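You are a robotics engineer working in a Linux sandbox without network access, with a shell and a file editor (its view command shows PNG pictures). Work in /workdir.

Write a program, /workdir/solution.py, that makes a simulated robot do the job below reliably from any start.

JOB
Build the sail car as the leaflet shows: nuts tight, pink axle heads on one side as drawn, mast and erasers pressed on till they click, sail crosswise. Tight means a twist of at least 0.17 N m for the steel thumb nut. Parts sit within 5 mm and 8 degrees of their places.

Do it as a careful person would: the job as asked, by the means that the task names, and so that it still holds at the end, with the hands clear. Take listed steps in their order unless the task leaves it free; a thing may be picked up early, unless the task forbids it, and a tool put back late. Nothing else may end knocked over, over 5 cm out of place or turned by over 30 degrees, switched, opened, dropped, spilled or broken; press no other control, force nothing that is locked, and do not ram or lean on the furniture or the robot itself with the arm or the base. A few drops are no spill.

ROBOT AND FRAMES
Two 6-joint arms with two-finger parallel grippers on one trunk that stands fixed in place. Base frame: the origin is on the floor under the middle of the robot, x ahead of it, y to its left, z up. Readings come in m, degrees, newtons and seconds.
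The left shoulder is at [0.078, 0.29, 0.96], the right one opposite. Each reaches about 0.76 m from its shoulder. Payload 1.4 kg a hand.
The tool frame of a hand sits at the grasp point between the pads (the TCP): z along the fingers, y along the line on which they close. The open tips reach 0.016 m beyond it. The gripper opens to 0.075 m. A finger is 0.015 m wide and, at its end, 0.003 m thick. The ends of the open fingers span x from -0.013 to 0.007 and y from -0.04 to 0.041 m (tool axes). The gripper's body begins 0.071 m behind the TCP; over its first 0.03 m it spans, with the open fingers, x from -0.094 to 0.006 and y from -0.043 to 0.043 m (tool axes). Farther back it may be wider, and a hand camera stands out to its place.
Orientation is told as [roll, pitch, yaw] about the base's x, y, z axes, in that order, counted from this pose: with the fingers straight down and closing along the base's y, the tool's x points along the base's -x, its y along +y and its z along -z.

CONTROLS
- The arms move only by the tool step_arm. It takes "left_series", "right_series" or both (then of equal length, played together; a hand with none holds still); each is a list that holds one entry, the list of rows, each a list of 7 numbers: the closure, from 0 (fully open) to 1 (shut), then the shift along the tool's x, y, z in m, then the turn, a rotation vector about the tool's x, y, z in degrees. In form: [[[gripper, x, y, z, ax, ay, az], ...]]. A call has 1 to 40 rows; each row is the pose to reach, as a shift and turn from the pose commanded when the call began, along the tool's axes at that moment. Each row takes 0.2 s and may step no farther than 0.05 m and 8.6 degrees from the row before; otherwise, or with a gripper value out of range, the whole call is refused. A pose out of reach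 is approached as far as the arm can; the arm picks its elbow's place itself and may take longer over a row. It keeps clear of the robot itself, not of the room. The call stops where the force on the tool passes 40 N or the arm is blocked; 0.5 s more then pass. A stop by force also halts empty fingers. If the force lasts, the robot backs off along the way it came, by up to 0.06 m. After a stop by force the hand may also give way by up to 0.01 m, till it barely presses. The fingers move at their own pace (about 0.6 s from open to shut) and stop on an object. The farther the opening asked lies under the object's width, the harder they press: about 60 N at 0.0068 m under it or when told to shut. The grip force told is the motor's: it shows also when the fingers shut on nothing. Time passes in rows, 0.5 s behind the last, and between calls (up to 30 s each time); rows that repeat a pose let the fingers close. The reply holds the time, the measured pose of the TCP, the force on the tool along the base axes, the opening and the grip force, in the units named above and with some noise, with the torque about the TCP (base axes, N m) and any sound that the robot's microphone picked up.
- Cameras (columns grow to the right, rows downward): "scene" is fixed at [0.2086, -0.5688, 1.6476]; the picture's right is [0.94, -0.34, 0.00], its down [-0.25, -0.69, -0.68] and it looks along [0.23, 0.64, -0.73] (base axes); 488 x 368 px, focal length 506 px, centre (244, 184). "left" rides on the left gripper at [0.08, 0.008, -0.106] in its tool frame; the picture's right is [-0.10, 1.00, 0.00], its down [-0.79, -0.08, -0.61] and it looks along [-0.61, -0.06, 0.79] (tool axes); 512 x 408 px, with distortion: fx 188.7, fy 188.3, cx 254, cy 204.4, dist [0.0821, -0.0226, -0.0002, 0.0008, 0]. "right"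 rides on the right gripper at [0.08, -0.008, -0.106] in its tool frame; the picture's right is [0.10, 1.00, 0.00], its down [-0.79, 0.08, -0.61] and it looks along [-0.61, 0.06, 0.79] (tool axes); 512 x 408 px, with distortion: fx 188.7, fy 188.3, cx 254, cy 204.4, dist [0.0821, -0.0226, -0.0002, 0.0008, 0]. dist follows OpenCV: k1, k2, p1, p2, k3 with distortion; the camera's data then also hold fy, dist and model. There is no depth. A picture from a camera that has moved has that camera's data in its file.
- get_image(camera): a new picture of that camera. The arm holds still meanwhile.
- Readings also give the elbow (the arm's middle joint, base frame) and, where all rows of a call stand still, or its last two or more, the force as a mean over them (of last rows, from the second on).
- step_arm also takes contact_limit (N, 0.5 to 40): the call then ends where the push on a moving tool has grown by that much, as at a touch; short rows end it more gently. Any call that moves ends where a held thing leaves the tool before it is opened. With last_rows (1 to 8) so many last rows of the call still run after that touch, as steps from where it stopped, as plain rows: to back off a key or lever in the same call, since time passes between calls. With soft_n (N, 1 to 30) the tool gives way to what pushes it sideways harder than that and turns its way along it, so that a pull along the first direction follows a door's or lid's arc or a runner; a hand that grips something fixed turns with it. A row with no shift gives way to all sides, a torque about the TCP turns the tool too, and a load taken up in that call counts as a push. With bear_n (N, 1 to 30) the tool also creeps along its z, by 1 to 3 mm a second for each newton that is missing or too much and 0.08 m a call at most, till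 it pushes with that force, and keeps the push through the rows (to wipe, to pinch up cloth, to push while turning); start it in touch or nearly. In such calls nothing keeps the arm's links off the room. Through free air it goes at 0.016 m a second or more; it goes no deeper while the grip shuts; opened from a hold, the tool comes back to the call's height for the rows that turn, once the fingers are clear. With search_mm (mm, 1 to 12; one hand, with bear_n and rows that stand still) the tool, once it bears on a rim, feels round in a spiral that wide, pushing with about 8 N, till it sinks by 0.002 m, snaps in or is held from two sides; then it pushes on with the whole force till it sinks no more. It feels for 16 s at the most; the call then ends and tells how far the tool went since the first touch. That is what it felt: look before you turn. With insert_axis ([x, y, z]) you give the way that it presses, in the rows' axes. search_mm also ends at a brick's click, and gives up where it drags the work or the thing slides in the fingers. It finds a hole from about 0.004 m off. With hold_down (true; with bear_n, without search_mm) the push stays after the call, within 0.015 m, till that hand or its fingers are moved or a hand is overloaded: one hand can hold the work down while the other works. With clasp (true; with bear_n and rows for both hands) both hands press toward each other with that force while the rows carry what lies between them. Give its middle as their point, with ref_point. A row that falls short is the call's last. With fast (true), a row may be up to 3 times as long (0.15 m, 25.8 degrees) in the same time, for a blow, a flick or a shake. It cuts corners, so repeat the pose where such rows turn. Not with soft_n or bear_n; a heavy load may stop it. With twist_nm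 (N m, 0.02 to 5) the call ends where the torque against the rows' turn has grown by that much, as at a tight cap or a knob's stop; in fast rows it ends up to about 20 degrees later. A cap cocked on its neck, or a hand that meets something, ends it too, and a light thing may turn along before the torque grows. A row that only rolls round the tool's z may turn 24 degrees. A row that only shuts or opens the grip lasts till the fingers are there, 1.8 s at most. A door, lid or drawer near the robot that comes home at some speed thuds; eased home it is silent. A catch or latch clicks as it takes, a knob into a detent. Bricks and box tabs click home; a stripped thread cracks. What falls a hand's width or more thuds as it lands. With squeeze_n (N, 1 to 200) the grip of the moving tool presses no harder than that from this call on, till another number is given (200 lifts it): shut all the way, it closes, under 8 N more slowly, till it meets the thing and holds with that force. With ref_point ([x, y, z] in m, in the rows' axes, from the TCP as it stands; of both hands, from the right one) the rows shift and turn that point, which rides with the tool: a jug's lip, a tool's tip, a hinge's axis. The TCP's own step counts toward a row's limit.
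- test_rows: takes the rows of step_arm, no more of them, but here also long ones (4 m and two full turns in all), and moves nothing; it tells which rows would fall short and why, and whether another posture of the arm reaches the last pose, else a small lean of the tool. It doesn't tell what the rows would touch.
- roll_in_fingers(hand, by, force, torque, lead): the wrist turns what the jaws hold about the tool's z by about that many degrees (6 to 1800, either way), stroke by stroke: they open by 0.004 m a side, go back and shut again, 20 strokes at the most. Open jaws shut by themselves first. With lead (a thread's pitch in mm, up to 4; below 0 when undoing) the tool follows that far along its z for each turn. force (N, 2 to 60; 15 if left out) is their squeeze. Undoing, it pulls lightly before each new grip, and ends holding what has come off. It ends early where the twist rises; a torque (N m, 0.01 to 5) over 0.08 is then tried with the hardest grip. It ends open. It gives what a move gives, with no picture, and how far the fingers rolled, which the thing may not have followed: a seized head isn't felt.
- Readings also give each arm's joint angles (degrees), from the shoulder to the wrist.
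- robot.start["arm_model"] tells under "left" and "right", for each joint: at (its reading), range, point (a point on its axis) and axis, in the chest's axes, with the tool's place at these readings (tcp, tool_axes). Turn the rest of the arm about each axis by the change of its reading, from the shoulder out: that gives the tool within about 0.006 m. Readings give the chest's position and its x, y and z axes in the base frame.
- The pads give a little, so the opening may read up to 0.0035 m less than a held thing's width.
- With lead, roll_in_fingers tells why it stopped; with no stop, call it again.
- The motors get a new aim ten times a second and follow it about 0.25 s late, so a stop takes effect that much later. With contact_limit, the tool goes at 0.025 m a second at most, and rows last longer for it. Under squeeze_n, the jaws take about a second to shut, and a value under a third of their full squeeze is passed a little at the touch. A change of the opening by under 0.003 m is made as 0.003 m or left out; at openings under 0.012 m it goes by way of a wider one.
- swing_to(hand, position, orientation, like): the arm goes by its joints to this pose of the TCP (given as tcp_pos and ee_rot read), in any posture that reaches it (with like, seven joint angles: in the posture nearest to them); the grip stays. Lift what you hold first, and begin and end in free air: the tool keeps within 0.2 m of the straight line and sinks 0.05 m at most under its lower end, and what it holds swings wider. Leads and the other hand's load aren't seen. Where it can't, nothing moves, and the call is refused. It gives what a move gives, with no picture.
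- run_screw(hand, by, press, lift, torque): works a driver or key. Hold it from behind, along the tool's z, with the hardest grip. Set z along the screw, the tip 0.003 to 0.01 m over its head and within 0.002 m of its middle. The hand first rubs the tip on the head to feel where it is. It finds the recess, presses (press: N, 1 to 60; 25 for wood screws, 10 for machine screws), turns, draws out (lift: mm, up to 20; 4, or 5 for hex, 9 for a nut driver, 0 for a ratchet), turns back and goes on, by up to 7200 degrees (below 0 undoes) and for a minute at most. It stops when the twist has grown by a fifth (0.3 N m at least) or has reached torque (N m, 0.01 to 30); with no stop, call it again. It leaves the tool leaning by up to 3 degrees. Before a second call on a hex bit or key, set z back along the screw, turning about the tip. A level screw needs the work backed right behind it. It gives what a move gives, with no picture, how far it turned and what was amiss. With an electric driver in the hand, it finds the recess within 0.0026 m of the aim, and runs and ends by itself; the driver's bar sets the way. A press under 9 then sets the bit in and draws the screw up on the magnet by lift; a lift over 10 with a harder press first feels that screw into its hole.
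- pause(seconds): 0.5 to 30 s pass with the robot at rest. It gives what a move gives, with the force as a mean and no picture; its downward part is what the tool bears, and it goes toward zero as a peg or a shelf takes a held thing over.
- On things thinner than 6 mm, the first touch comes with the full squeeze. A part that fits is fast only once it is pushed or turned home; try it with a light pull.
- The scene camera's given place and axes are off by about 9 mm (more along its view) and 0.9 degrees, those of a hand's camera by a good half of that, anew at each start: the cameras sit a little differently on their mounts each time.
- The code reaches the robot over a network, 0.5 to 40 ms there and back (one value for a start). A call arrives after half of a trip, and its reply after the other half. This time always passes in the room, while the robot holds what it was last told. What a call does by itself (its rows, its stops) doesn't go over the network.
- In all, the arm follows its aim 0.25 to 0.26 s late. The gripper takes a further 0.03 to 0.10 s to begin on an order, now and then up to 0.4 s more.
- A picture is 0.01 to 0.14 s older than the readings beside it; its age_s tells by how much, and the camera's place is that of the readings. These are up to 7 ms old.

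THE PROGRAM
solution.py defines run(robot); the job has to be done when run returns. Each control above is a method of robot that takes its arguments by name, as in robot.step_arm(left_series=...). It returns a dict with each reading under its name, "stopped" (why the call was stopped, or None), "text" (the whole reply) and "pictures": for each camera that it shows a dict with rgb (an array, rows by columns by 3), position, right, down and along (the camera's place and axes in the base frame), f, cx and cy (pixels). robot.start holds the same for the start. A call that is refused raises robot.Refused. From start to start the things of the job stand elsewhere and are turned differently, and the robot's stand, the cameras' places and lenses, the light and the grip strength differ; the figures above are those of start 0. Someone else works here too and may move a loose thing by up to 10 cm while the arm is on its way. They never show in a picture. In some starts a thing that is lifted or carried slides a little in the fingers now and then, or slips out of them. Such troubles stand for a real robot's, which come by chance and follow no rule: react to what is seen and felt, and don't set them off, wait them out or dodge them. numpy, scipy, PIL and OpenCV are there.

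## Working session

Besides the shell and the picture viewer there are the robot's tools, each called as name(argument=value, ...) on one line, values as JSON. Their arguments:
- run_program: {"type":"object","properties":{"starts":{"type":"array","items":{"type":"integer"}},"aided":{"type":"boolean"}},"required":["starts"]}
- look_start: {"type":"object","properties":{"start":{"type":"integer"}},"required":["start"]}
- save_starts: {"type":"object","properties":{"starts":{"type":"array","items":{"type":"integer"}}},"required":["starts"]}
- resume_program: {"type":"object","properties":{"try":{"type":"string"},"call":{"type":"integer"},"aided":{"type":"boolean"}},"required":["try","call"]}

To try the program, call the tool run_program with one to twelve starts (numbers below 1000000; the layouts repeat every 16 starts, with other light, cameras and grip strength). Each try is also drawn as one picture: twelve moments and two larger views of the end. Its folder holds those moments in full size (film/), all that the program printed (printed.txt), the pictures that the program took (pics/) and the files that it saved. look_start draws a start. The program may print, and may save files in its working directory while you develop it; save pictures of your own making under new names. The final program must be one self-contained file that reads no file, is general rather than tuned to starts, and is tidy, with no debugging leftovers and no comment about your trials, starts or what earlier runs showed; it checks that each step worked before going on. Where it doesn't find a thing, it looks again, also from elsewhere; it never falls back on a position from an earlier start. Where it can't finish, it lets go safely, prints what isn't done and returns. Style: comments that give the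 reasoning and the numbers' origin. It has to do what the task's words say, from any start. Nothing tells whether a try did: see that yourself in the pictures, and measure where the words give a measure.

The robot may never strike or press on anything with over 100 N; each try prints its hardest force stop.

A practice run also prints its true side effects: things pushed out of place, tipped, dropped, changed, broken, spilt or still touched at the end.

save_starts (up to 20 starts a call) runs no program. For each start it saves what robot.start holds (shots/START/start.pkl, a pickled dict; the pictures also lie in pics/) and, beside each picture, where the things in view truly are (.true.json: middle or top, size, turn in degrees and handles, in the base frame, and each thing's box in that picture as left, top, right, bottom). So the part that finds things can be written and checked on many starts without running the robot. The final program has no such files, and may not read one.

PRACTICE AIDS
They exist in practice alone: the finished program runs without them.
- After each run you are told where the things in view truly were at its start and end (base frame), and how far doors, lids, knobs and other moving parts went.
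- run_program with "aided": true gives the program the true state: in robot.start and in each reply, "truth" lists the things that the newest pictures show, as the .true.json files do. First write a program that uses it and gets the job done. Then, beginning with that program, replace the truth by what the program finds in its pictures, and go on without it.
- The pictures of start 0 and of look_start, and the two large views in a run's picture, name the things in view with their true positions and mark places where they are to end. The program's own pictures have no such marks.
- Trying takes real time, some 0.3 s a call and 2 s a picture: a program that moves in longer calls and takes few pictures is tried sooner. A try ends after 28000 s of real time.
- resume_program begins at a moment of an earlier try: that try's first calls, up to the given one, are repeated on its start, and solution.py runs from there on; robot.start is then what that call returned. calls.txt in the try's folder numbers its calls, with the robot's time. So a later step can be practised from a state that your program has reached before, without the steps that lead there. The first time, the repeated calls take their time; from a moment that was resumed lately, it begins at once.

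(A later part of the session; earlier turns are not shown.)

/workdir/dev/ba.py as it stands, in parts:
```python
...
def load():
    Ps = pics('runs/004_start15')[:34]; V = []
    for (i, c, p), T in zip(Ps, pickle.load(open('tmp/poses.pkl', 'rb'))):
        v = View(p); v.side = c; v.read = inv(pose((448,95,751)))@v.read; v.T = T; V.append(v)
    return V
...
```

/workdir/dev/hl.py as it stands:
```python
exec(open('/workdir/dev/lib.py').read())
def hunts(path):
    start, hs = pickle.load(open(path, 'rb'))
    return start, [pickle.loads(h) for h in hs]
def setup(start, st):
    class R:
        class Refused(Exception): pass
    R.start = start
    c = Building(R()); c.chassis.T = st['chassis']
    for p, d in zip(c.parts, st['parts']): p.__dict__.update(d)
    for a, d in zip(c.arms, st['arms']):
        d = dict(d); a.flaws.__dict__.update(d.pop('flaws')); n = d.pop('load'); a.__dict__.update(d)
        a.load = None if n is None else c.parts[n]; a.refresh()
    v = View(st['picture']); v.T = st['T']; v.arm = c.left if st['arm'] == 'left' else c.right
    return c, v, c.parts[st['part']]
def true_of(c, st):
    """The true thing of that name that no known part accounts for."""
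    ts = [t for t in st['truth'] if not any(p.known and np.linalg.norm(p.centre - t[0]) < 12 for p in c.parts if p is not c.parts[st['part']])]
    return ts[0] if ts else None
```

View /workdir/tmp/a.png

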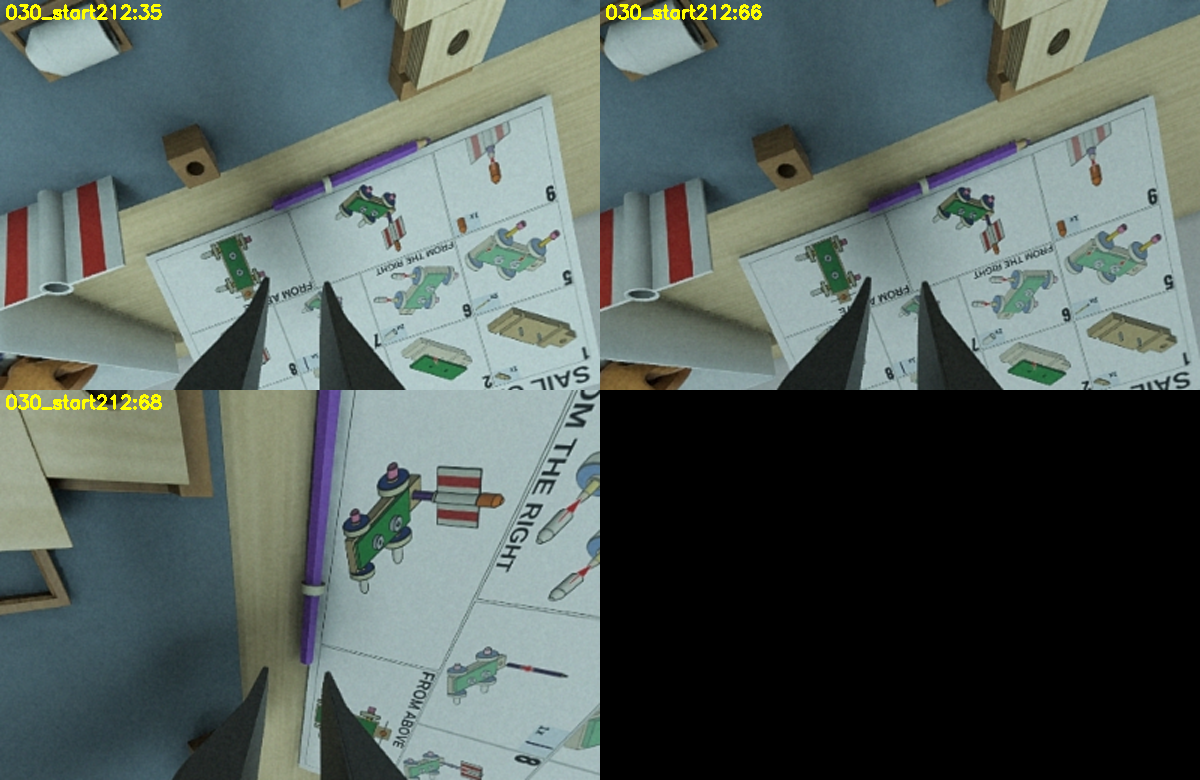

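```bash
cd /workdir; sed -n 1,333p src/g_see.py | cut -c1-175
```

```text
# ---------------------------------------------------------------------------------------------
# Finding the board, the hands and the parts.
# ---------------------------------------------------------------------------------------------

SEEN = 0.42     # a thing counts as seen where this share of its edges is found; chance gives up to 0.35


def hues(rgb):
    tones = tone(rgb)
    return (tones - tones.mean(-1, keepdims=True)).astype(np.float32)


class Seeing(Moving):

    def shoot(self, arm):
        view = View(self.robot.get_image(camera=arm.name)['pictures'][arm.name])
        arm.reads(view.T @ inv(arm.given_mount))
        view.T, view.arm = arm.T @ arm.mount, arm
        return view

    def find_board(self, views):
        """Lays the pictures flat on the board's level and slides the kit's plan over them. Returns its pose."""
        cell = 5.0
        floor = np.dstack(np.broadcast_arrays(np.arange(100, 900, cell)[:, None], np.arange(-700, 800, cell), BOARD_HEIGHT))
        flat = np.zeros(floor.shape, np.float32)
        for view in views:
            px = view.project(floor)
            colours = hues(view.sample(px, view.rgb).clip(0, 255)) - np.median(hues(view.rgb[::4, ::4]), axis=(0, 1))
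            flat += np.clip(colours, -0.3, 0.3) * view.inside(px)[..., None]
        xs, ys = np.arange(-250, 251, cell), np.arange(-450, 451, cell)
        eye, points = 5000 * Z, np.dstack(np.broadcast_arrays(xs[:, None], ys, 0.0)).reshape(-1, 3)
        plan = hues(render(self.standing([self.shelf]), eye, unit(points - eye))[1]).reshape(len(xs), len(ys), 3)
        near = ((np.abs(xs) < 185)[:, None] & (np.abs(ys) < 390))
        plan = (plan - plan[near].mean(0)) * near[..., None]
        best = (-np.inf,)
        for yaw in range(-30, 31, 3):
            turned_plan = cv2.warpAffine(plan, cv2.getRotationMatrix2D((len(ys) // 2, len(xs) // 2), yaw, 1), plan.shape[1::-1])
            _, score, _, (j, i) = cv2.minMaxLoc(cv2.matchTemplate(flat, turned_plan, cv2.TM_CCORR))
            best = max(best, (score, i, j, yaw))
        _, i, j, yaw = best
        return pose(floor[i + len(xs) // 2, j + len(ys) // 2], spin(2, yaw))

    def survey(self):
        """Finds the board, each camera's mount and the first true place of each hand."""
        starts = {name: View(picture) for name, picture in self.robot.start['pictures'].items()}
        evidence = list(starts.values())
        for arm in self.arms:
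            self.anchor(arm)
        for arm in self.arms:
            views, calibrated = [starts[arm.name]], False
            for x, y, distance in ((-90, 70, 290), (-20, 130, 340), (-60, 0, 380), (0, 200, 300)):
                if not self.left.flaws.fixes:
                    board = self.find_board(evidence)
                    for each in self.arms:
                        each.flaws.chest = inv(board) @ each.chest
                        each.refresh()
                try:
                    self.watch(arm, [(x, arm.side * y, 0)], distance, room=50)
                except NoWay:
                    continue
                view = self.shoot(arm)
                views.append(view)
                evidence.append(copy.copy(view))
                evidence[-1].T = arm.read @ arm.mount
                calibrated = calibrated or arm.calibrate(views)
                view.T = arm.T @ arm.mount
                if calibrated and self.study({arm: view})[arm]:
                    self.hunt_all(view)
                    self.park(arm)
                    break
            else:
                raise Trouble('the %s hand finds no kit board' % arm.name)

    def study(self, views, doubts=None, again=False):
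        """
        Fits the hands' views and the things in `doubts` (thing: covariance), and the hands learn where they are.
        Tells for each arm and thing how much of it was seen; 0 if too little, and then it stays as it was.
        again: the views have just been studied. Of many guesses one often does better by chance, by up to 0.2.
        """
        loose, riders, doubts = {}, {}, doubts or {}
        for arm, view in views.items():
            loose[view] = arm.T, 2 * arm.flaws.doubt(arm.q)
            riders.update({thing: view for thing in arm.hand + [arm.load] * bool(arm.load)})
        holders = {arm.load: arm for arm in self.arms}
        for thing, doubt in doubts.items():
            loose[thing] = holders[thing].T @ pose(10 * Z) if thing in holders else pose(thing.centre), doubt
        things = self.standing(doubts) + [t for t in doubts if t not in holders] + self.left.things + self.right.things
        marks = [self.board, self.chassis] + [p for p in self.parts if p.stored and p not in doubts]
        fit = Fit(list(views.values()), things, marks + list(doubts), loose, riders)
        shares = {thing: fit.share([thing]) for thing in doubts}
        shares.update({arm: fit.share(marks, view) for arm, view in views.items()})
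        seen = {key: share * (share > max(SEEN, self.shares[key] + 0.2 if again else 0)) for key, share in shares.items()}
        for arm, view in views.items():
            if seen[arm]:
                self.balance(view, things)
        for thing in doubts:
            tint = self.tint(views.values(), things, thing)
            if not seen[thing] or tint < 0.3:
                # With too few edges, its colours may still show that it is where it was taken to be.
                rider = riders.get(thing)
                thing.T = (rider.T @ inv(fit.homes[rider]) if rider else np.eye(4)) @ fit.homes[thing]
                seen[thing] = SEEN * (not again and self.tint(views.values(), things, thing) > (0.55 if thing.fitted else 0.7))
            elif thing in holders:
                holders[thing].hold = inv(holders[thing].palm.T) @ thing.T
        self.note(fit, views, marks, doubts, seen)
        for part in marks[2:]:
            if fit.weights([part]).sum() > 15 and fit.share([part]) < 0.25 < fit.share(marks) - 0.3:
                if self.tint(views.values(), things, part) < 0.4:
                    part.lose()
        for arm, view in views.items():
            if seen[arm]:
                arm.flaws.learn(arm.q, view.T @ inv(arm.mount), fit.doubt(view))
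        for arm in self.arms:
            arm.refresh()
        self.views, self.shares = views, shares
        return seen

    def colours(self, view, things, px):
        """At these pixels: the picture's tones, the model's tones, and the number of the thing that the model shows."""
        _, colour, owner = render(things, view.T[:3, 3], view.rays(px))
        return tone(view.rgb[px[:, 1], px[:, 0]]), tone(colour), owner

    def balance(self, view, things):
        """Takes the brightness and the colour cast of the light and the camera from the board's bare top."""
        found, wanted, _ = self.colours(view, things, np.mgrid[:view.size[0]:16, :view.size[1]:16].reshape(2, -1).T)
        bare = (np.abs(wanted - tone(np.array(SLATE[0]))).max(1) < 0.01) & (np.ptp(found - wanted, axis=1) < 0.3)
        if bare.sum() > 30:
            view.arm.cast = np.median((found - wanted)[bare], axis=0)

    def tint(self, views, things, part):
        """
        Which share of a part's pixels is nearer to its hue than to that of what lies behind, and not darker
        than a shadow could make it. 0.5 where that tells nothing.
        """
        votes = []
        for view in views:
            px = view.project(apply(part.T, part.wire))
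            px = px[view.inside(px, -200)]
            edge_on = part is self.sail is view.arm.load
            if len(px) and not part.shiny and not edge_on:
                grid = np.linspace(*np.clip([px.min(0), px.max(0)], 0, view.size - 1), 30).astype(int)
                px = np.unique(np.dstack(np.meshgrid(*grid.T)).reshape(-1, 2), axis=0)
                found, wanted, owner = self.colours(view, things, px)
                behind = self.colours(view, [thing for thing in things if thing is not part], px)[1]
                steps = np.array([found - view.arm.cast - wanted, found - view.arm.cast - behind, wanted - behind])
                near, far, apart = np.linalg.norm(steps - steps.mean(2, keepdims=True), axis=2)
                votes += list(((near < far) & (steps[0].mean(1) > -0.8))[(owner == things.index(part)) & (apart > 0.12)])
        return (sum(votes) + 3) / (len(votes) + 6)

    def note(self, *arguments):
        pass

    def look(self, arms, doubts=None):
        return self.study({arm: self.shoot(arm) for arm in arms}, doubts)

    def scan(self, arms, part, likely, possible, mates=None):
        """Looks at a part, first within the `likely` covariance, and then for a better fit within the `possible` one."""
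        seen = self.look(arms, {part: likely, **(mates or {})})
        if seen[part] < 0.75:
            for arm, view in self.views.items():
                view.T = arm.T @ arm.mount
            seen[part] = self.study(self.views, {part: possible}, again=True)[part] or seen[part]
        return seen

    def watch(self, arm, points, distance, across=None, room=22, depth=14):
        """
        Takes a hand to where its camera sees the points from about that distance: from high up, or, given
        directions `across`, as squarely across them as it can. The points may lie so deep in what is to be seen.
        """
        points = np.array(points, float)
        # The fingers fill the lower half of the picture, so the points are put into the upper one.
        sights = unit([(x, y, 1) for x in (-0.45, 0, 0.45) for y in (-0.65, -0.35)])
        turns = np.array([spin(2, yaw) @ spin(0, roll) @ spin(1, -pitch) @ DOWN for yaw in range(-150, 151, 15)
                          for pitch in range(-10, 71, 10) for roll in (-20, 0, 20)])
        poses = np.tile(np.eye(4), (len(turns), len(sights), 1, 1))
        lines = np.einsum('tij,sj->tsi', turns @ arm.mount[:3, :3], sights)
        poses[..., :3, :3] = turns[:, None]
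        poses[..., :3, 3] = points.mean(0) - distance * lines - (turns @ arm.mount[:3, 3])[:, None]
        cost, q = arm.unease(poses)
        cost += np.abs(q - arm.q) @ [1, 1, 1, 0.5, 0.5, 0.5] / 100 + 2 * np.abs(sights[:, 0])
        cost += 3 * (1 + lines[..., 2]) if across is None else sum(8 * (lines @ unit(d)) ** 2 for d in across)
        cost += 30 * np.maximum(lines[..., 2] + 0.4, 0)       # looking down, it has the board in view as well
        local = np.einsum('tspi,tij->tspj', points - points.mean(0) + distance * lines[:, :, None], turns @ arm.mount[:3, :3])
        cost += 30 * np.maximum(np.abs(local[..., :2] / local[..., 2:]) - (1.1, 0.85), 0).sum((2, 3))     # the picture's borders
        cost[poses[..., 2, 3] < room + TIP] = np.inf
        for i in np.argsort(cost, axis=None)[:400]:
            i = np.unravel_index(i, cost.shape)
            eye = (poses[i] @ arm.mount)[:3, 3]
            if cost[i] == np.inf:
                break
            if self.room(arm, q[i], room) < room:
                continue
            far = render(self.standing() + self.other(arm).things + arm.show(q[i], poses[i]), eye, unit(points - eye))[0]
            arm.show()
            if (far > np.linalg.norm(points - eye, axis=1) - depth).all():
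                try:
                    return self.travel(arm, poses[i])
                except NoWay:
                    pass
        raise NoWay('no place from which the %s hand sees it' % arm.name)

    def floor(self, points):
        """The height of the flat top under the points on which a part could lie: the car's, the board's or the table's."""
        return np.where((np.abs(points[..., :2]) <= (80, 28)).all(-1), DECK_TOP if self.deck.fitted else CHASSIS_TOP, ground(points))

    def strays(self, view):
        """The view without the edges that the model accounts for, and the points where the others lie on a flat top."""
        things, eye = self.everything(), view.T[:3, 3]
        known = np.zeros(view.size[::-1], np.uint8)
        known[tuple(np.rint(view.project(edges_of(view, things, things, 1.5).points)).astype(int).T[::-1])] = 1
        unknown = 1 - cv2.dilate(known, cv2.getStructuringElement(cv2.MORPH_ELLIPSE, (5, 5))).reshape(-1, 1)
        rest = copy.copy(view)
        rest.known_slopes = {blur: view.slopes(blur) * unknown for blur in (1.2, 2.5)}
        steep = np.linalg.norm(rest.slopes(1.2), axis=1).reshape(known.shape)[::2, ::2] > 0.15
        rays = view.rays(2 * np.argwhere(steep)[:, ::-1])
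        far = np.minimum(render(things, eye, rays)[0], 1e4)
        points = eye + far[:, None] * rays
        return rest, points[(np.abs(points[:, 2] - self.floor(points)) < 0.5) & (far < 450)]

    def lies(self, part, view, spot):
        """Ways for the part to lie near a spot, each as (how well the picture agrees, pose, whether it is level)."""
        ways = [(spin(2, yaw) @ rest[:3, :3], None, 0) for rest in part.rests
                for yaw in ([0] if part.round and abs(rest[2, 2]) > 0.99 else range(0, 360, 15 if part.reach > 20 else 30))]
        # It may also hang from the board's edge down onto the table.
        for outward, edge in ((X, 150), (-X, 150), (Y, 350), (-Y, 350)):
            if abs(spot @ outward - edge) < 2 * part.reach:
                ways += [(turn(np.degrees(np.arcsin(-TABLE_TOP / span / part.reach)) * np.cross(Z, outward)) @ R, outward, edge)
                         for R, _, tilted in ways if not tilted and max(abs(R[2, 2]), abs(R[:, 2] @ outward)) > 0.8
                         for span in ((1.3, 0.96, 0.76) if abs(R[2, 2]) > 0.8 else (1.5,))]
        steps, found = np.linspace(-1, 1, 21) * (10 + 0.5 * part.reach), []
        for R, outward, edge in ways:
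            spots = spot + np.array([(x, y, 0) for x in steps for y in steps])
            wire = (part.wire - part.middle) @ R.T
            spots[:, 2] = (TABLE_TOP if edge else self.floor(spots)) - wire[:, 2].min()
            sunk = (self.floor(spots[:, None] + wire) - wire[:, 2]).max(1) - spots[:, 2]
            spots = spots[(sunk < 3) & (spots @ outward < edge + 0.75 * part.reach if edge else True)]
            if len(spots):
                part.T = pose(spots[np.linalg.norm(spots - spot, axis=1).argmin()] - R @ part.middle, R)
                edges = edges_of(view, [self.board, self.table, self.chassis, part] + [self.deck] * self.deck.fitted,
                                 [part], 2.5 + part.reach / 20)
                if len(edges) > 12:
                    scores = edges.agreement(view.project(edges.points - part.centre + spots[:, None]),
                                             1.2 if part.reach < 30 else 2.5)
                    found.append((scores.max(), shifted(part.T, spots[scores.argmax()] - part.centre), not edge))
        return found

    def guesses(self, view, rest, points, part):
        """Poses in which the part may lie among the stray edges' points, or is stored, each with its covariance."""
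        eye, points, found = view.T[:3, 3], points[::1 + len(points) // 1500], []
        points = points + (eye - points) * part.rests[0][2, 3] / (eye[2] - points[:, 2:])
        near = np.linalg.norm(points[:, None] - points, axis=2) < part.reach
        for _ in range(8):
            if len(points) and near.sum(1).max() > 8:
                group = near[near.sum(1).argmax()].copy()
                found += sorted(self.lies(part, rest, points[group].mean(0)), key=lambda way: -way[0])[:3]
                near[:, group] = False
        found = sorted(found, key=lambda way: -way[0])[:7] + [(1, part.store, True)] * (part.store is not None)
        for score, part.T, level in found:
            if score > 0.2 and clearance([part], self.standing(), 1) > -5:
                yield part.T, FLAT if level else TILTED

    def weigh_up(self, view, rest, relief, T, doubt):
        """Fits a part to a view from one guess. Returns how good the likeness is, and the pose with its covariance."""
        part, things = relief.part, self.everything() + [relief.part]
        part.T = T
        fit = Fit([view], things, [part], {part: (pose(part.centre), doubt)}, {})
        edges, share = edges_of(rest, things, [part]), fit.share([part])
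        fresh = edges.agreement(view.project(edges.points)[None], 1.2)[0] if len(edges) else 0
        merit = 0.7 * share + 0.5 * min(fresh, share + 0.1) + min(self.tint([view], things, part) - 0.5, 0.1)
        merit -= 0.03 * (doubt is not FLAT) + 0.1 * (np.abs(part.centre[:2]) > (200, 390)).any()
        left, strain = 2 * fit.doubt(part) + 0.1 * doubt, 0
        if not part.shiny:
            left, strain = relief.lower(left)
        self.note2(part, doubt, share, merit, fresh, strain)
        return merit - 0.01 * min(strain, 15), part.T, left + 0.3 * LEVEL

    def hunt(self, view, part):
        """Looks for a part in a view, and tells whether it is found. The best of many tries has to do better than one."""
        (rest, points), last, relief = self.strays(view), part.T, Relief(self.standing([self.shelf]), part)
        guesses = [(last, TILTED + part.doubt), *self.guesses(view, rest, points, part)]
        found = [(0.62, last, None)] + [self.weigh_up(view, rest, relief, *each) for each in guesses]
        if max(way[0] for way in found) < 0.95 and not part.shiny:
            patches = Patches(view, relief, self.left.things + self.right.things)
            found += [self.weigh_up(view, rest, relief, T, PROPPED) for T in patches.poses()]
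        merit, T, doubt = max(found, key=lambda way: way[0])
        part.T, part.known = max(T @ part.flips, key=lambda T: T[2, 2]), doubt is not None
        if part.known:
            close = np.linalg.norm(part.centre - view.T[:3, 3]) < 200 + part.reach
            part.doubt, part.merit = doubt, merit * (close and view.inside(view.project(part.ends())).all())
        return part.known

    def hunt_all(self, view):
        """Steel goes last: its edges may have any colour, so another part could pass for it."""
        missed = set()
        for part in sorted(self.parts, key=lambda part: part.shiny):
            if not part.known and part.name not in missed and not self.hunt(view, part):
                missed.add(part.name)

    def peer(self, points, distance):
        """Looks at the points with the nearer free hand, and for all parts that are missing."""
        point = np.mean(points, 0)
        for arm in sorted(self.arms, key=lambda arm: np.linalg.norm(apply(arm.flaws.base, ROOT * [1, arm.side, 1]) - point)):
            if not arm.load:
                try:
                    self.park(self.other(arm))
                    self.watch(arm, points, distance)
                except NoWay:
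                    continue
                if self.look([arm])[arm]:
                    return self.hunt_all(self.views[arm])

    def seek(self, part):
        """
        Looks from one place after the other, beginning near the part's last one, and then from close by.
        A poor likeness, such as a drawing on the leaflet gives, will only do in the second round.
        """
        spots = [np.array([x, y, 0.0]) for x in (-140, 0, 130) for y in (-270, -90, 90, 270)]
        for n, spot in enumerate([None] + 2 * sorted(spots, key=lambda spot: np.linalg.norm(spot - part.centre))):
            if spot is not None:
                self.peer([spot], 250 + self.random.uniform(-40, 40))
            if part.known and part.merit < 0.8:
                part.lose()
                self.peer(part.ends() + 5 * Z if n % 3 < 2 else [part.centre], 140 + part.reach)
            if part.known and part.merit > (0.72 if n <= len(spots) else 0):
                part.merit = 1
                return
            part.lose()
        raise Trouble('the %s is nowhere to be seen' % part.name)

    def note2(self, *arguments):
        pass
```

```bash
cd /workdir; cat dev/hp.py; cat dev/hb.py | head -50; for s in 207 208 209 210 211 212; do cp runs/030_start$s/hunts.pkl bench/hunts/b$s.pkl; done; ls bench/hunts
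```

```text
"""usage: hp.py file:i ... : reruns a saved hunt and then plans the part's way to its place."""
exec(open('/workdir/dev/hl.py').read())
class Stop(Exception): pass
def say(kind):
    def f(self, plan):
        T = plan.part.T @ plan.like @ plan.grasp
        print('   ', kind, plan.arm.name, 'cost %.1f w%.0f' % (plan.cost, plan.width), 'g', plan.grasp[:3, 3].round(), 'src z', T[:3, 2].round(2), 'dst z', (plan.places[-1] @ plan.grasp)[:3, 2].round(2), 'at', plan.places[-1][:3, 3].round(), plan.places[-1][:3, 2].round(2), '%.0fs' % (time.time() - t0), flush=True); raise Stop
    return f
Handling.carry, Handling.go_round = say('CARRY'), say('DETOUR')
Seeing.seek = lambda self, part: None
def plan(c, p):
    global t0; t0 = time.time()
    for a in c.arms: a.q = PARKED.copy(); a.refresh()
    step = {'deck': c.fit_deck, 'mast': c.fit_mast, 'sail': c.fit_sail, 'mast eraser': c.fit_cap, 'wheel': lambda: c.fit_wheel(p, AXLE_X, 1 if c.wheels.index(p) < 2 else -1),
            'axle': lambda: c.fit_axle(p, -AXLE_X, c.wheels[1], c.wheels[3]), 'hub eraser': lambda: c.fit_hub(p, c.axles[0], -AXLE_X)}[p.name]
    try: step()
    except Stop: pass
    except NoWay as e: print('    NOWAY', e, '%.0fs' % (time.time() - t0))
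if __name__ == '__main__':
  for a in sys.argv[1:]:
    s, idx = a.split(':'); start, hs = hunts(f'/workdir/bench/hunts/{s}.pkl')
    for i in map(int, idx.split(',')):
        st = hs[i]; c,v,p = setup(start, st); t = true_of(c, st); c.balance(v, c.everything()); c.hunt(v, p)
        print(s, i, p.name, np.round(p.centre - t[0]).astype(int), p.centre.round(), p.axis.round(2)); plan(c, p)
"""usage: hb.py [-v] file:i,j,... : reruns saved hunts."""
exec(open('/workdir/dev/hl.py').read())
V = sys.argv[1] == '-v'
def n2(self, part, doubt, share, merit, fresh, strain):
    if V and merit > 0.45: print('    ', 'F' if doubt is FLAT else 'P' if doubt is PROPPED else 'T', 'share %.2f fresh %.2f merit %.2f strain %.1f' % (share, fresh, merit, strain), np.round(part.centre - t[0]).astype(int), 't%.0f' % angle(part.axis, Z))
Seeing.note2 = n2
for a in sys.argv[1 + V:]:
    s, idx = a.split(':'); start, hs = hunts(f'/workdir/bench/hunts/{s}.pkl')
    for i in map(int, idx.split(',')) if idx else range(len(hs)):
        st = hs[i]; c,v,p = setup(start, st); t = true_of(c, st) or (np.zeros(3), 0, None); t0 = time.time()
        if t[2] is None and not idx or not idx and np.linalg.norm(t[0] - v.T[:3, 3]) > 330: continue
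        c.balance(v, c.everything()); ok = c.hunt(v, p)
        print(s, i, p.name, 't%s d%.0f' % (t[2], np.linalg.norm(t[0] - v.T[:3, 3])), '%.0fs' % (time.time() - t0), *(['m%.2f' % p.merit, str(np.round(p.centre - t[0]).astype(int)).replace('  ', ' '), 't%.0f' % angle(p.axis, Z), 'sd %.1f %.1f' % tuple(np.sqrt(np.linalg.eigvalsh(d)[-1]) for d in (p.doubt[:3, :3], p.doubt[3:5, 3:5]))] if ok else ['-']), flush=True)
200.pkl
201.pkl
202.pkl
203.pkl
204.pkl
206.pkl
b207.pkl
b208.pkl
b209.pkl
b210.pkl
b211.pkl
b212.pkl
```

```bash
cd /workdir; sed -n 1,187p src/f_move.py | cut -c1-170; grep -n "self.table\|self.shelf" src/*.py | cut -c1-150
```

```text
# ---------------------------------------------------------------------------------------------
# Moving among the things.
# ---------------------------------------------------------------------------------------------

class Moving:
    """The two arms, the things on the table, and the ways to move the one among the other."""

    def __init__(self, robot):
        self.robot, self.random = robot, np.random.default_rng(1)
        self.left, self.right = self.arms = Arm('left', robot.start), Arm('right', robot.start)
        self.board, self.table, self.shelf, self.chassis = make_board(), make_table(), make_shelf(), make_chassis()
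        self.deck, self.mast, self.sail = make_deck(), make_mast(), make_sail()
        self.nuts = [make_nut(), make_nut()]
        self.wheels = [make_wheel(x, y) for x, y in WHEEL_STORES]
        self.axles = [make_axle(x) for x in AXLE_STORES]
        self.hubs = [make_eraser('hub eraser', WHITE, along((x, y + 18.2, 8.3), -Y)) for x, y in HUB_STORES]
        self.cap = make_eraser('mast eraser', ORANGE, None)
        self.parts = [self.deck, *self.nuts, *self.wheels, *self.axles, *self.hubs, self.mast, self.sail, self.cap]

    def other(self, arm):
        return self.right if arm is self.left else self.left

    def holder(self, part):
        return next((arm for arm in self.arms if arm.load is part), None)

    def standing(self, but=()):
        """The things whose places are known and that no hand holds."""
        loads = [arm.load for arm in self.arms]
        things = [self.board, self.table, self.shelf, self.chassis] + [p for p in self.parts if p.known]
        self.shelf.T = self.right.flaws.base
        return [thing for thing in things if thing not in loads and thing not in but]

    def everything(self):
        return self.standing() + self.left.things + self.right.things

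    def call(self, control, **arguments):
        try:
            reply = getattr(self.robot, control)(**arguments)
        except self.robot.Refused as reason:
            raise NoWay(str(reason))
        sounds = ' '.join(line for line in reply['text'].splitlines() if line.startswith('heard'))
        for arm in self.arms:
            arm.take(reply)
            if arm.engaged and arm.load in [*self.hubs, self.mast, self.cap] and ('snap' in sounds or 'click' in sounds):
                arm.load.fast = True
        return reply

    def anchor(self, arm):
        """Rows count from the pose last told, which no reading gives; swing_to tells the arm a known one."""
        arm.adrift = True
        for _ in range(2):
            aim = arm.q
            rot = Rotation.from_matrix(arm.read[:3, :3] @ DOWN).as_euler('xyz', degrees=True)
            try:
                self.call('swing_to', hand=arm.name, position=list(arm.read[:3, 3] / 1000), orientation=list(rot))
                arm.adrift = False
                break
            except NoWay:
                # It doesn't set out from the edge of what the robot allows, so the aim is first led back by rows.
                self.call('step_arm', **{arm.name + '_series': [arm.rows(arm.paced([arm.aim, aim]))]})
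            finally:
                arm.aim = aim

    def send(self, series, **options):
        """Plays each arm's joint aims, a row each."""
        limit = 3 if options.get('fast') else 1
        for arm, aims in series.items():
            series[arm] = []
            for a, b in zip([arm.aim] + aims, aims):
                step = offset(chain(a, arm.side)[2], chain(b, arm.side)[2])
                n = 1 + int(max(np.linalg.norm(step[:3]) / 48, np.linalg.norm(step[3:]) / 8.3) / limit)
                series[arm] += list(np.linspace(a, b, n + (n > 1) + 1)[1:])
        length = max(map(len, series.values()))
        for first in range(0, length, 40):
            part = {arm: (aims + aims[-1:] * length)[first:min(first + 40, length)] for arm, aims in series.items()}
            reply = self.call('step_arm', **{arm.name + '_series': [arm.rows(aims)] for arm, aims in part.items()}, **options)
            stopped, short = reply['stopped'], re.search(r'out of reach.*?row (\d+)', reply['text'])
            for arm, aims in part.items():
                arm.aim = arm.q if stopped else ([arm.aim] + aims)[int(short[1]) - 1 if short else -1]
                if stopped or short:
                    self.anchor(arm)
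            if stopped or short:
                raise (Slip if 'left the tool' in (stopped or '') else Trouble)(stopped or 'a pose was out of reach')

    def grip(self, arm, opening, squeeze=None):
        arm.opening = opening
        self.send({arm: [arm.aim]}, **({'squeeze_n': float(squeeze)} if squeeze else {}))

    def follow(self, arm, corners, pace, free=True, push=None):
        """Takes the joints through these readings. Each aim leads by the joint's friction and droop, and for the load's push."""
        leads = [FRICTION * np.clip((b - a) / 0.2, -1, 1) for a, b in zip([arm.q] + corners, corners)]
        aims = [q + lead + arm.droop for q, lead in zip(corners, leads)]
        if push is not None:
            aims = [aim + arm.strain(q, push, arm.hold[:3, 3]) for aim, q in zip(aims, corners)]
        self.send({arm: arm.paced([arm.aim] + aims, pace, min(8, pace / 3)) + aims[-1:] * STILL})
        if free:
            arm.droop = arm.droop + 0.3 * np.clip(corners[-1] - arm.q, -1, 1)

    def glide(self, arm, T, pace=14.0, free=True, push=None):
        """Moves the tool in a straight line. free: nothing is going to be touched."""
        step = offset(arm.T, T)
        n = 1 + int(np.linalg.norm(step[:3]) / 25 + np.linalg.norm(step[3:]) / 8)
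        self.follow(arm, [arm.flaws.joints(between(arm.T, T, (i + 1) / n)) for i in range(n)], pace, free, push)

    def home_in(self, arm, T, at, tolerance, slack=None, tries=5):
        """
        The joints stick and slip, so a move ends a mm or two off. This corrects the aims till the tool's point
        `at` is within the tolerance of where pose T has it; along the direction `slack` it may be 2.5 times that.
        """
        care = np.eye(3) if slack is None else np.eye(3) - 0.6 * np.outer(slack, slack)
        for left in range(tries, -1, -1):
            miss, tilt = care @ (apply(T, at) - apply(arm.T, at)), turn_of(T @ inv(arm.T))
            if not left and np.linalg.norm(miss) > tolerance + 4:
                raise Trouble('something holds the %s hand up' % arm.name)
            if not left or np.linalg.norm(miss) < tolerance and np.linalg.norm(tilt) < 1.5:
                return
            R = arm.flaws.base[:3, :3]
            J = block_diag(care @ R, 0.7 * R) @ jacobian(arm.flaws.bent(arm.q), arm.side, at)
            step = np.linalg.solve(J.T @ J + 0.5 * np.eye(6), J.T @ np.r_[miss, 0.7 * tilt])
            bound = 2.5 * FRICTION + np.abs(step)
            aim = arm.q + arm.droop + np.clip(arm.aim + 0.9 * step - arm.q - arm.droop, -bound, bound)
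            self.send({arm: [aim] * (1 + STILL)})

    def room(self, arm, q, within, alone=False):
        """How far the arm with its load would be from everything else at these joint readings."""
        own = arm.show(q, None, max(arm.gap, arm.opening))
        gap = clearance(own, self.standing(), within)
        if not alone:
            # The robot may refuse to bring the arms within 35 mm of each other, so that gap counts for less.
            other = self.other(arm)
            gap = min(gap, clearance(own, other.things, within), 0.4 * clearance(arm.body, other.body, within / 0.4))
        arm.show()
        return gap

    def passable(self, arm, a, b, ends):
        """Whether the joints' straight way from a to b is clear: by 18 mm, or less near the trip's tight ends."""
        length, share = np.abs(b - a) @ [9, 9, 8, 4.5, 4, 2.2] / 1.6 + 1e-6, 0.0      # about the mm that the hand goes
        while share < 1:
            q = a + share * (b - a)
            p = chain(q, arm.side)[2][:3, 3]
            need = min([18] + [gap + 0.12 * np.linalg.norm(p - end) for end, gap in ends])
            gap = self.room(arm, q, need + 30)
            if gap < need:
                return False
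            share += max(8, gap - need / 2) / length
        return True

    def route(self, arm, start, goal):
        """The joint readings on the shortest clear way to the goal, over stops on high or, failing those, at random."""
        ends = [(chain(q, arm.side)[2][:3, 3], 0.6 * self.room(arm, q, 30) - 1.5) for q in (start, goal)]
        # Leaning the upper arm back lifts the hand; bending the elbow with it draws the hand in as well.
        lifts = [np.array([0, -back, bend, -bend / 2, 0, 0]) for back, bend in ((4, 0), (10, 0), (20, 5), (25, 25))]
        fresh = [PARKED] + [q + lift for q in (start, goal, (start + goal) / 2) for lift in lifts]
        fresh += [arm.flaws.joints(shifted(arm.flaws.pose(q), rise * Z)) for q in (start, goal) for rise in (40, 110)]
        stops, tried = [start, goal], {}
        for scatter in (5, 10, 15, 20):
            stops += [q for q in fresh if (q > LOWEST + 2).all() and (q < HIGHEST - 2).all() and self.room(arm, q, 10) >= 10]
            lengths = 4 + np.abs(np.array(stops)[:, None] - stops) @ [1, 1, 1, 0.5, 0.5, 0.5]
            while len(tried) < 40 * scatter:
                for (i, j), clear in tried.items():
                    lengths[i, j] = lengths[j, i] = lengths[i, j] if clear else np.inf
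                onward, way = dijkstra(lengths, indices=1, return_predecessors=True)[1], [0]
                if onward[0] < 0:
                    break
                while way[-1] != 1:
                    way.append(onward[way[-1]])
                for i, j in sorted(zip(way, way[1:]), key=lambda leg: lengths[leg]):
                    if (i, j) not in tried:
                        tried[i, j] = self.passable(arm, stops[i], stops[j], ends)
                    if not tried[i, j]:
                        break
                else:
                    return [stops[i] for i in way[1:]]
            fresh = [q + scatter * self.random.normal(size=6) * [0.7, 0.7, 1, 2, 2, 2] for q in (start, goal) for _ in range(25)]
        raise NoWay('no free way for the %s hand' % arm.name)

    def travel(self, arm, goal):
        """Takes the arm round the things to a tool pose or to joint readings."""
        self.follow(arm, self.route(arm, arm.q, arm.flaws.joints(goal) if goal.ndim == 2 else goal), 45)
        if arm.adrift:
            self.anchor(arm)

    def park(self, arm):
        if np.abs(arm.q - PARKED).max() > 5 and not arm.load:
            self.travel(arm, PARKED)
src/f_move.py:13:        self.board, self.table, self.shelf, self.chassis = make_board(), make_table(), make_shelf(), make_chassis()
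src/f_move.py:31:        things = [self.board, self.table, self.shelf, self.chassis] + [p for p in self.parts if p.known]
src/f_move.py:32:        self.shelf.T = self.right.flaws.base
src/g_see.py:34:        plan = hues(render(self.standing([self.shelf]), eye, unit(points - eye))[1]).reshape(len(xs), len(ys), 3)
src/g_see.py:241:                edges = edges_of(view, [self.board, self.table, self.chassis, part] + [self.deck] * self.deck.fitted,
src/g_see.py:281:        (rest, points), last, relief = self.strays(view), part.T, Relief(self.standing([self.shelf]), part)
src/h_handle.py:162:        points = np.vstack([apply(thing.T, thing.wire) for thing in self.standing([part, self.shelf])])
```

```bash
cd /workdir; cat dev/hl.py; python - <<'E'
import pickle
for s in (207,210):
    st,hs=pickle.load(open(f'/workdir/bench/hunts/b{s}.pkl','rb'))
    for i,h in enumerate(hs):
        h=pickle.loads(h); print(s,i,h['call'],h['part'],h['arm'],[(t[0].round(),t[1],t[2]) for t in h['truth']])
E
cat runs/030_start207/printed.txt
```

```text
exec(open('/workdir/dev/lib.py').read())
def hunts(path):
    start, hs = pickle.load(open(path, 'rb'))
    return start, [pickle.loads(h) for h in hs]
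def setup(start, st):
    class R:
        class Refused(Exception): pass
    R.start = start
    c = Building(R()); c.chassis.T = st['chassis']
    for p, d in zip(c.parts, st['parts']): p.__dict__.update(d)
    for a, d in zip(c.arms, st['arms']):
        d = dict(d); a.flaws.__dict__.update(d.pop('flaws')); n = d.pop('load'); a.__dict__.update(d)
        a.load = None if n is None else c.parts[n]; a.refresh()
    v = View(st['picture']); v.T = st['T']; v.arm = c.left if st['arm'] == 'left' else c.right
    return c, v, c.parts[st['part']]
def true_of(c, st):
    """The true thing of that name that no known part accounts for."""
    ts = [t for t in st['truth'] if not any(p.known and np.linalg.norm(p.centre - t[0]) < 12 for p in c.parts if p is not c.parts[st['part']])]
    return ts[0] if ts else None
207 0 134 7 left [(array([-40., 210.,   7.]), -178.0, 92), (array([120., 240.,  17.]), -13.0, 90)]
207 1 136 7 left [(array([-40., 210.,   7.]), -178.0, 92), (array([120., 240.,  17.]), -13.0, 90)]
207 2 210 8 left [(array([-57.,  -2.,  26.]), -180.0, 90), (array([100., 178.,   7.]), 172.0, 92)]
207 3 212 8 left [(array([-57.,  -2.,  26.]), -180.0, 90), (array([100., 178.,   7.]), 172.0, 92)]
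207 4 280 10 left [(array([  50., -190.,    8.]), 90.0, 90), (array([  11., -183.,    8.]), 91.0, 90)]
207 5 283 10 right [(array([  50., -190.,    8.]), 90.0, 90), (array([  11., -183.,    8.]), 91.0, 90)]
207 6 346 9 left [(array([  96., -178.,    8.]), -180.0, 90), (array([-57., -81.,  26.]), -180.0, 90)]
207 7 349 9 right [(array([  96., -178.,    8.]), -180.0, 90), (array([-57., -81.,  26.]), -180.0, 90)]
207 8 353 9 left [(array([  96., -178.,    8.]), -180.0, 90), (array([-57., -81.,  26.]), -180.0, 90)]
207 9 356 9 right [(array([  96., -178.,    8.]), -180.0, 90), (array([-57., -81.,  26.]), -180.0, 90)]
207 10 360 9 left [(array([  96., -178.,    8.]), -180.0, 90), (array([-57., -81.,  26.]), -180.0, 90)]
207 11 363 9 right [(array([  96., -178.,    8.]), -180.0, 90), (array([-57., -81.,  26.]), -180.0, 90)]
210 0 175 7 left [(array([-59., 236.,   7.]), 117.0, 92), (array([120., 240.,  17.]), -13.0, 90)]
210 1 177 7 left [(array([-59., 236.,   7.]), 117.0, 92), (array([120., 240.,  17.]), -13.0, 90)]
210 2 232 8 left [(array([-57.,  -3.,  26.]), 0.0, 90), (array([120., 239.,  17.]), 180.0, 90)]
210 3 297 10 left [(array([  50., -190.,    8.]), 90.0, 90), (array([ -23., -139.,    8.]), 0.0, 90)]
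210 4 300 10 right [(array([  50., -190.,    8.]), 90.0, 90), (array([ -23., -139.,    8.]), 0.0, 90)]
210 5 353 9 left [(array([  84., -159.,    8.]), 91.0, 90), (array([-58., -80.,  26.]), 0.0, 90)]
210 6 356 9 right [(array([  84., -159.,    8.]), 91.0, 90), (array([-58., -80.,  26.]), 0.0, 90)]
At the rear axle: dropped on purpose.
At the front axle: dropped on purpose.
At the rear hub eraser: dropped on purpose.
At the front hub eraser: dropped on purpose.
At the front hub eraser: no way to take the hub eraser to its place.
At the front hub eraser: no way to take the hub eraser to its place.
At the front hub eraser: no way to take the hub eraser to its place.
SKIPPED the front hub eraser
END, skipped: ['the front hub eraser']
```

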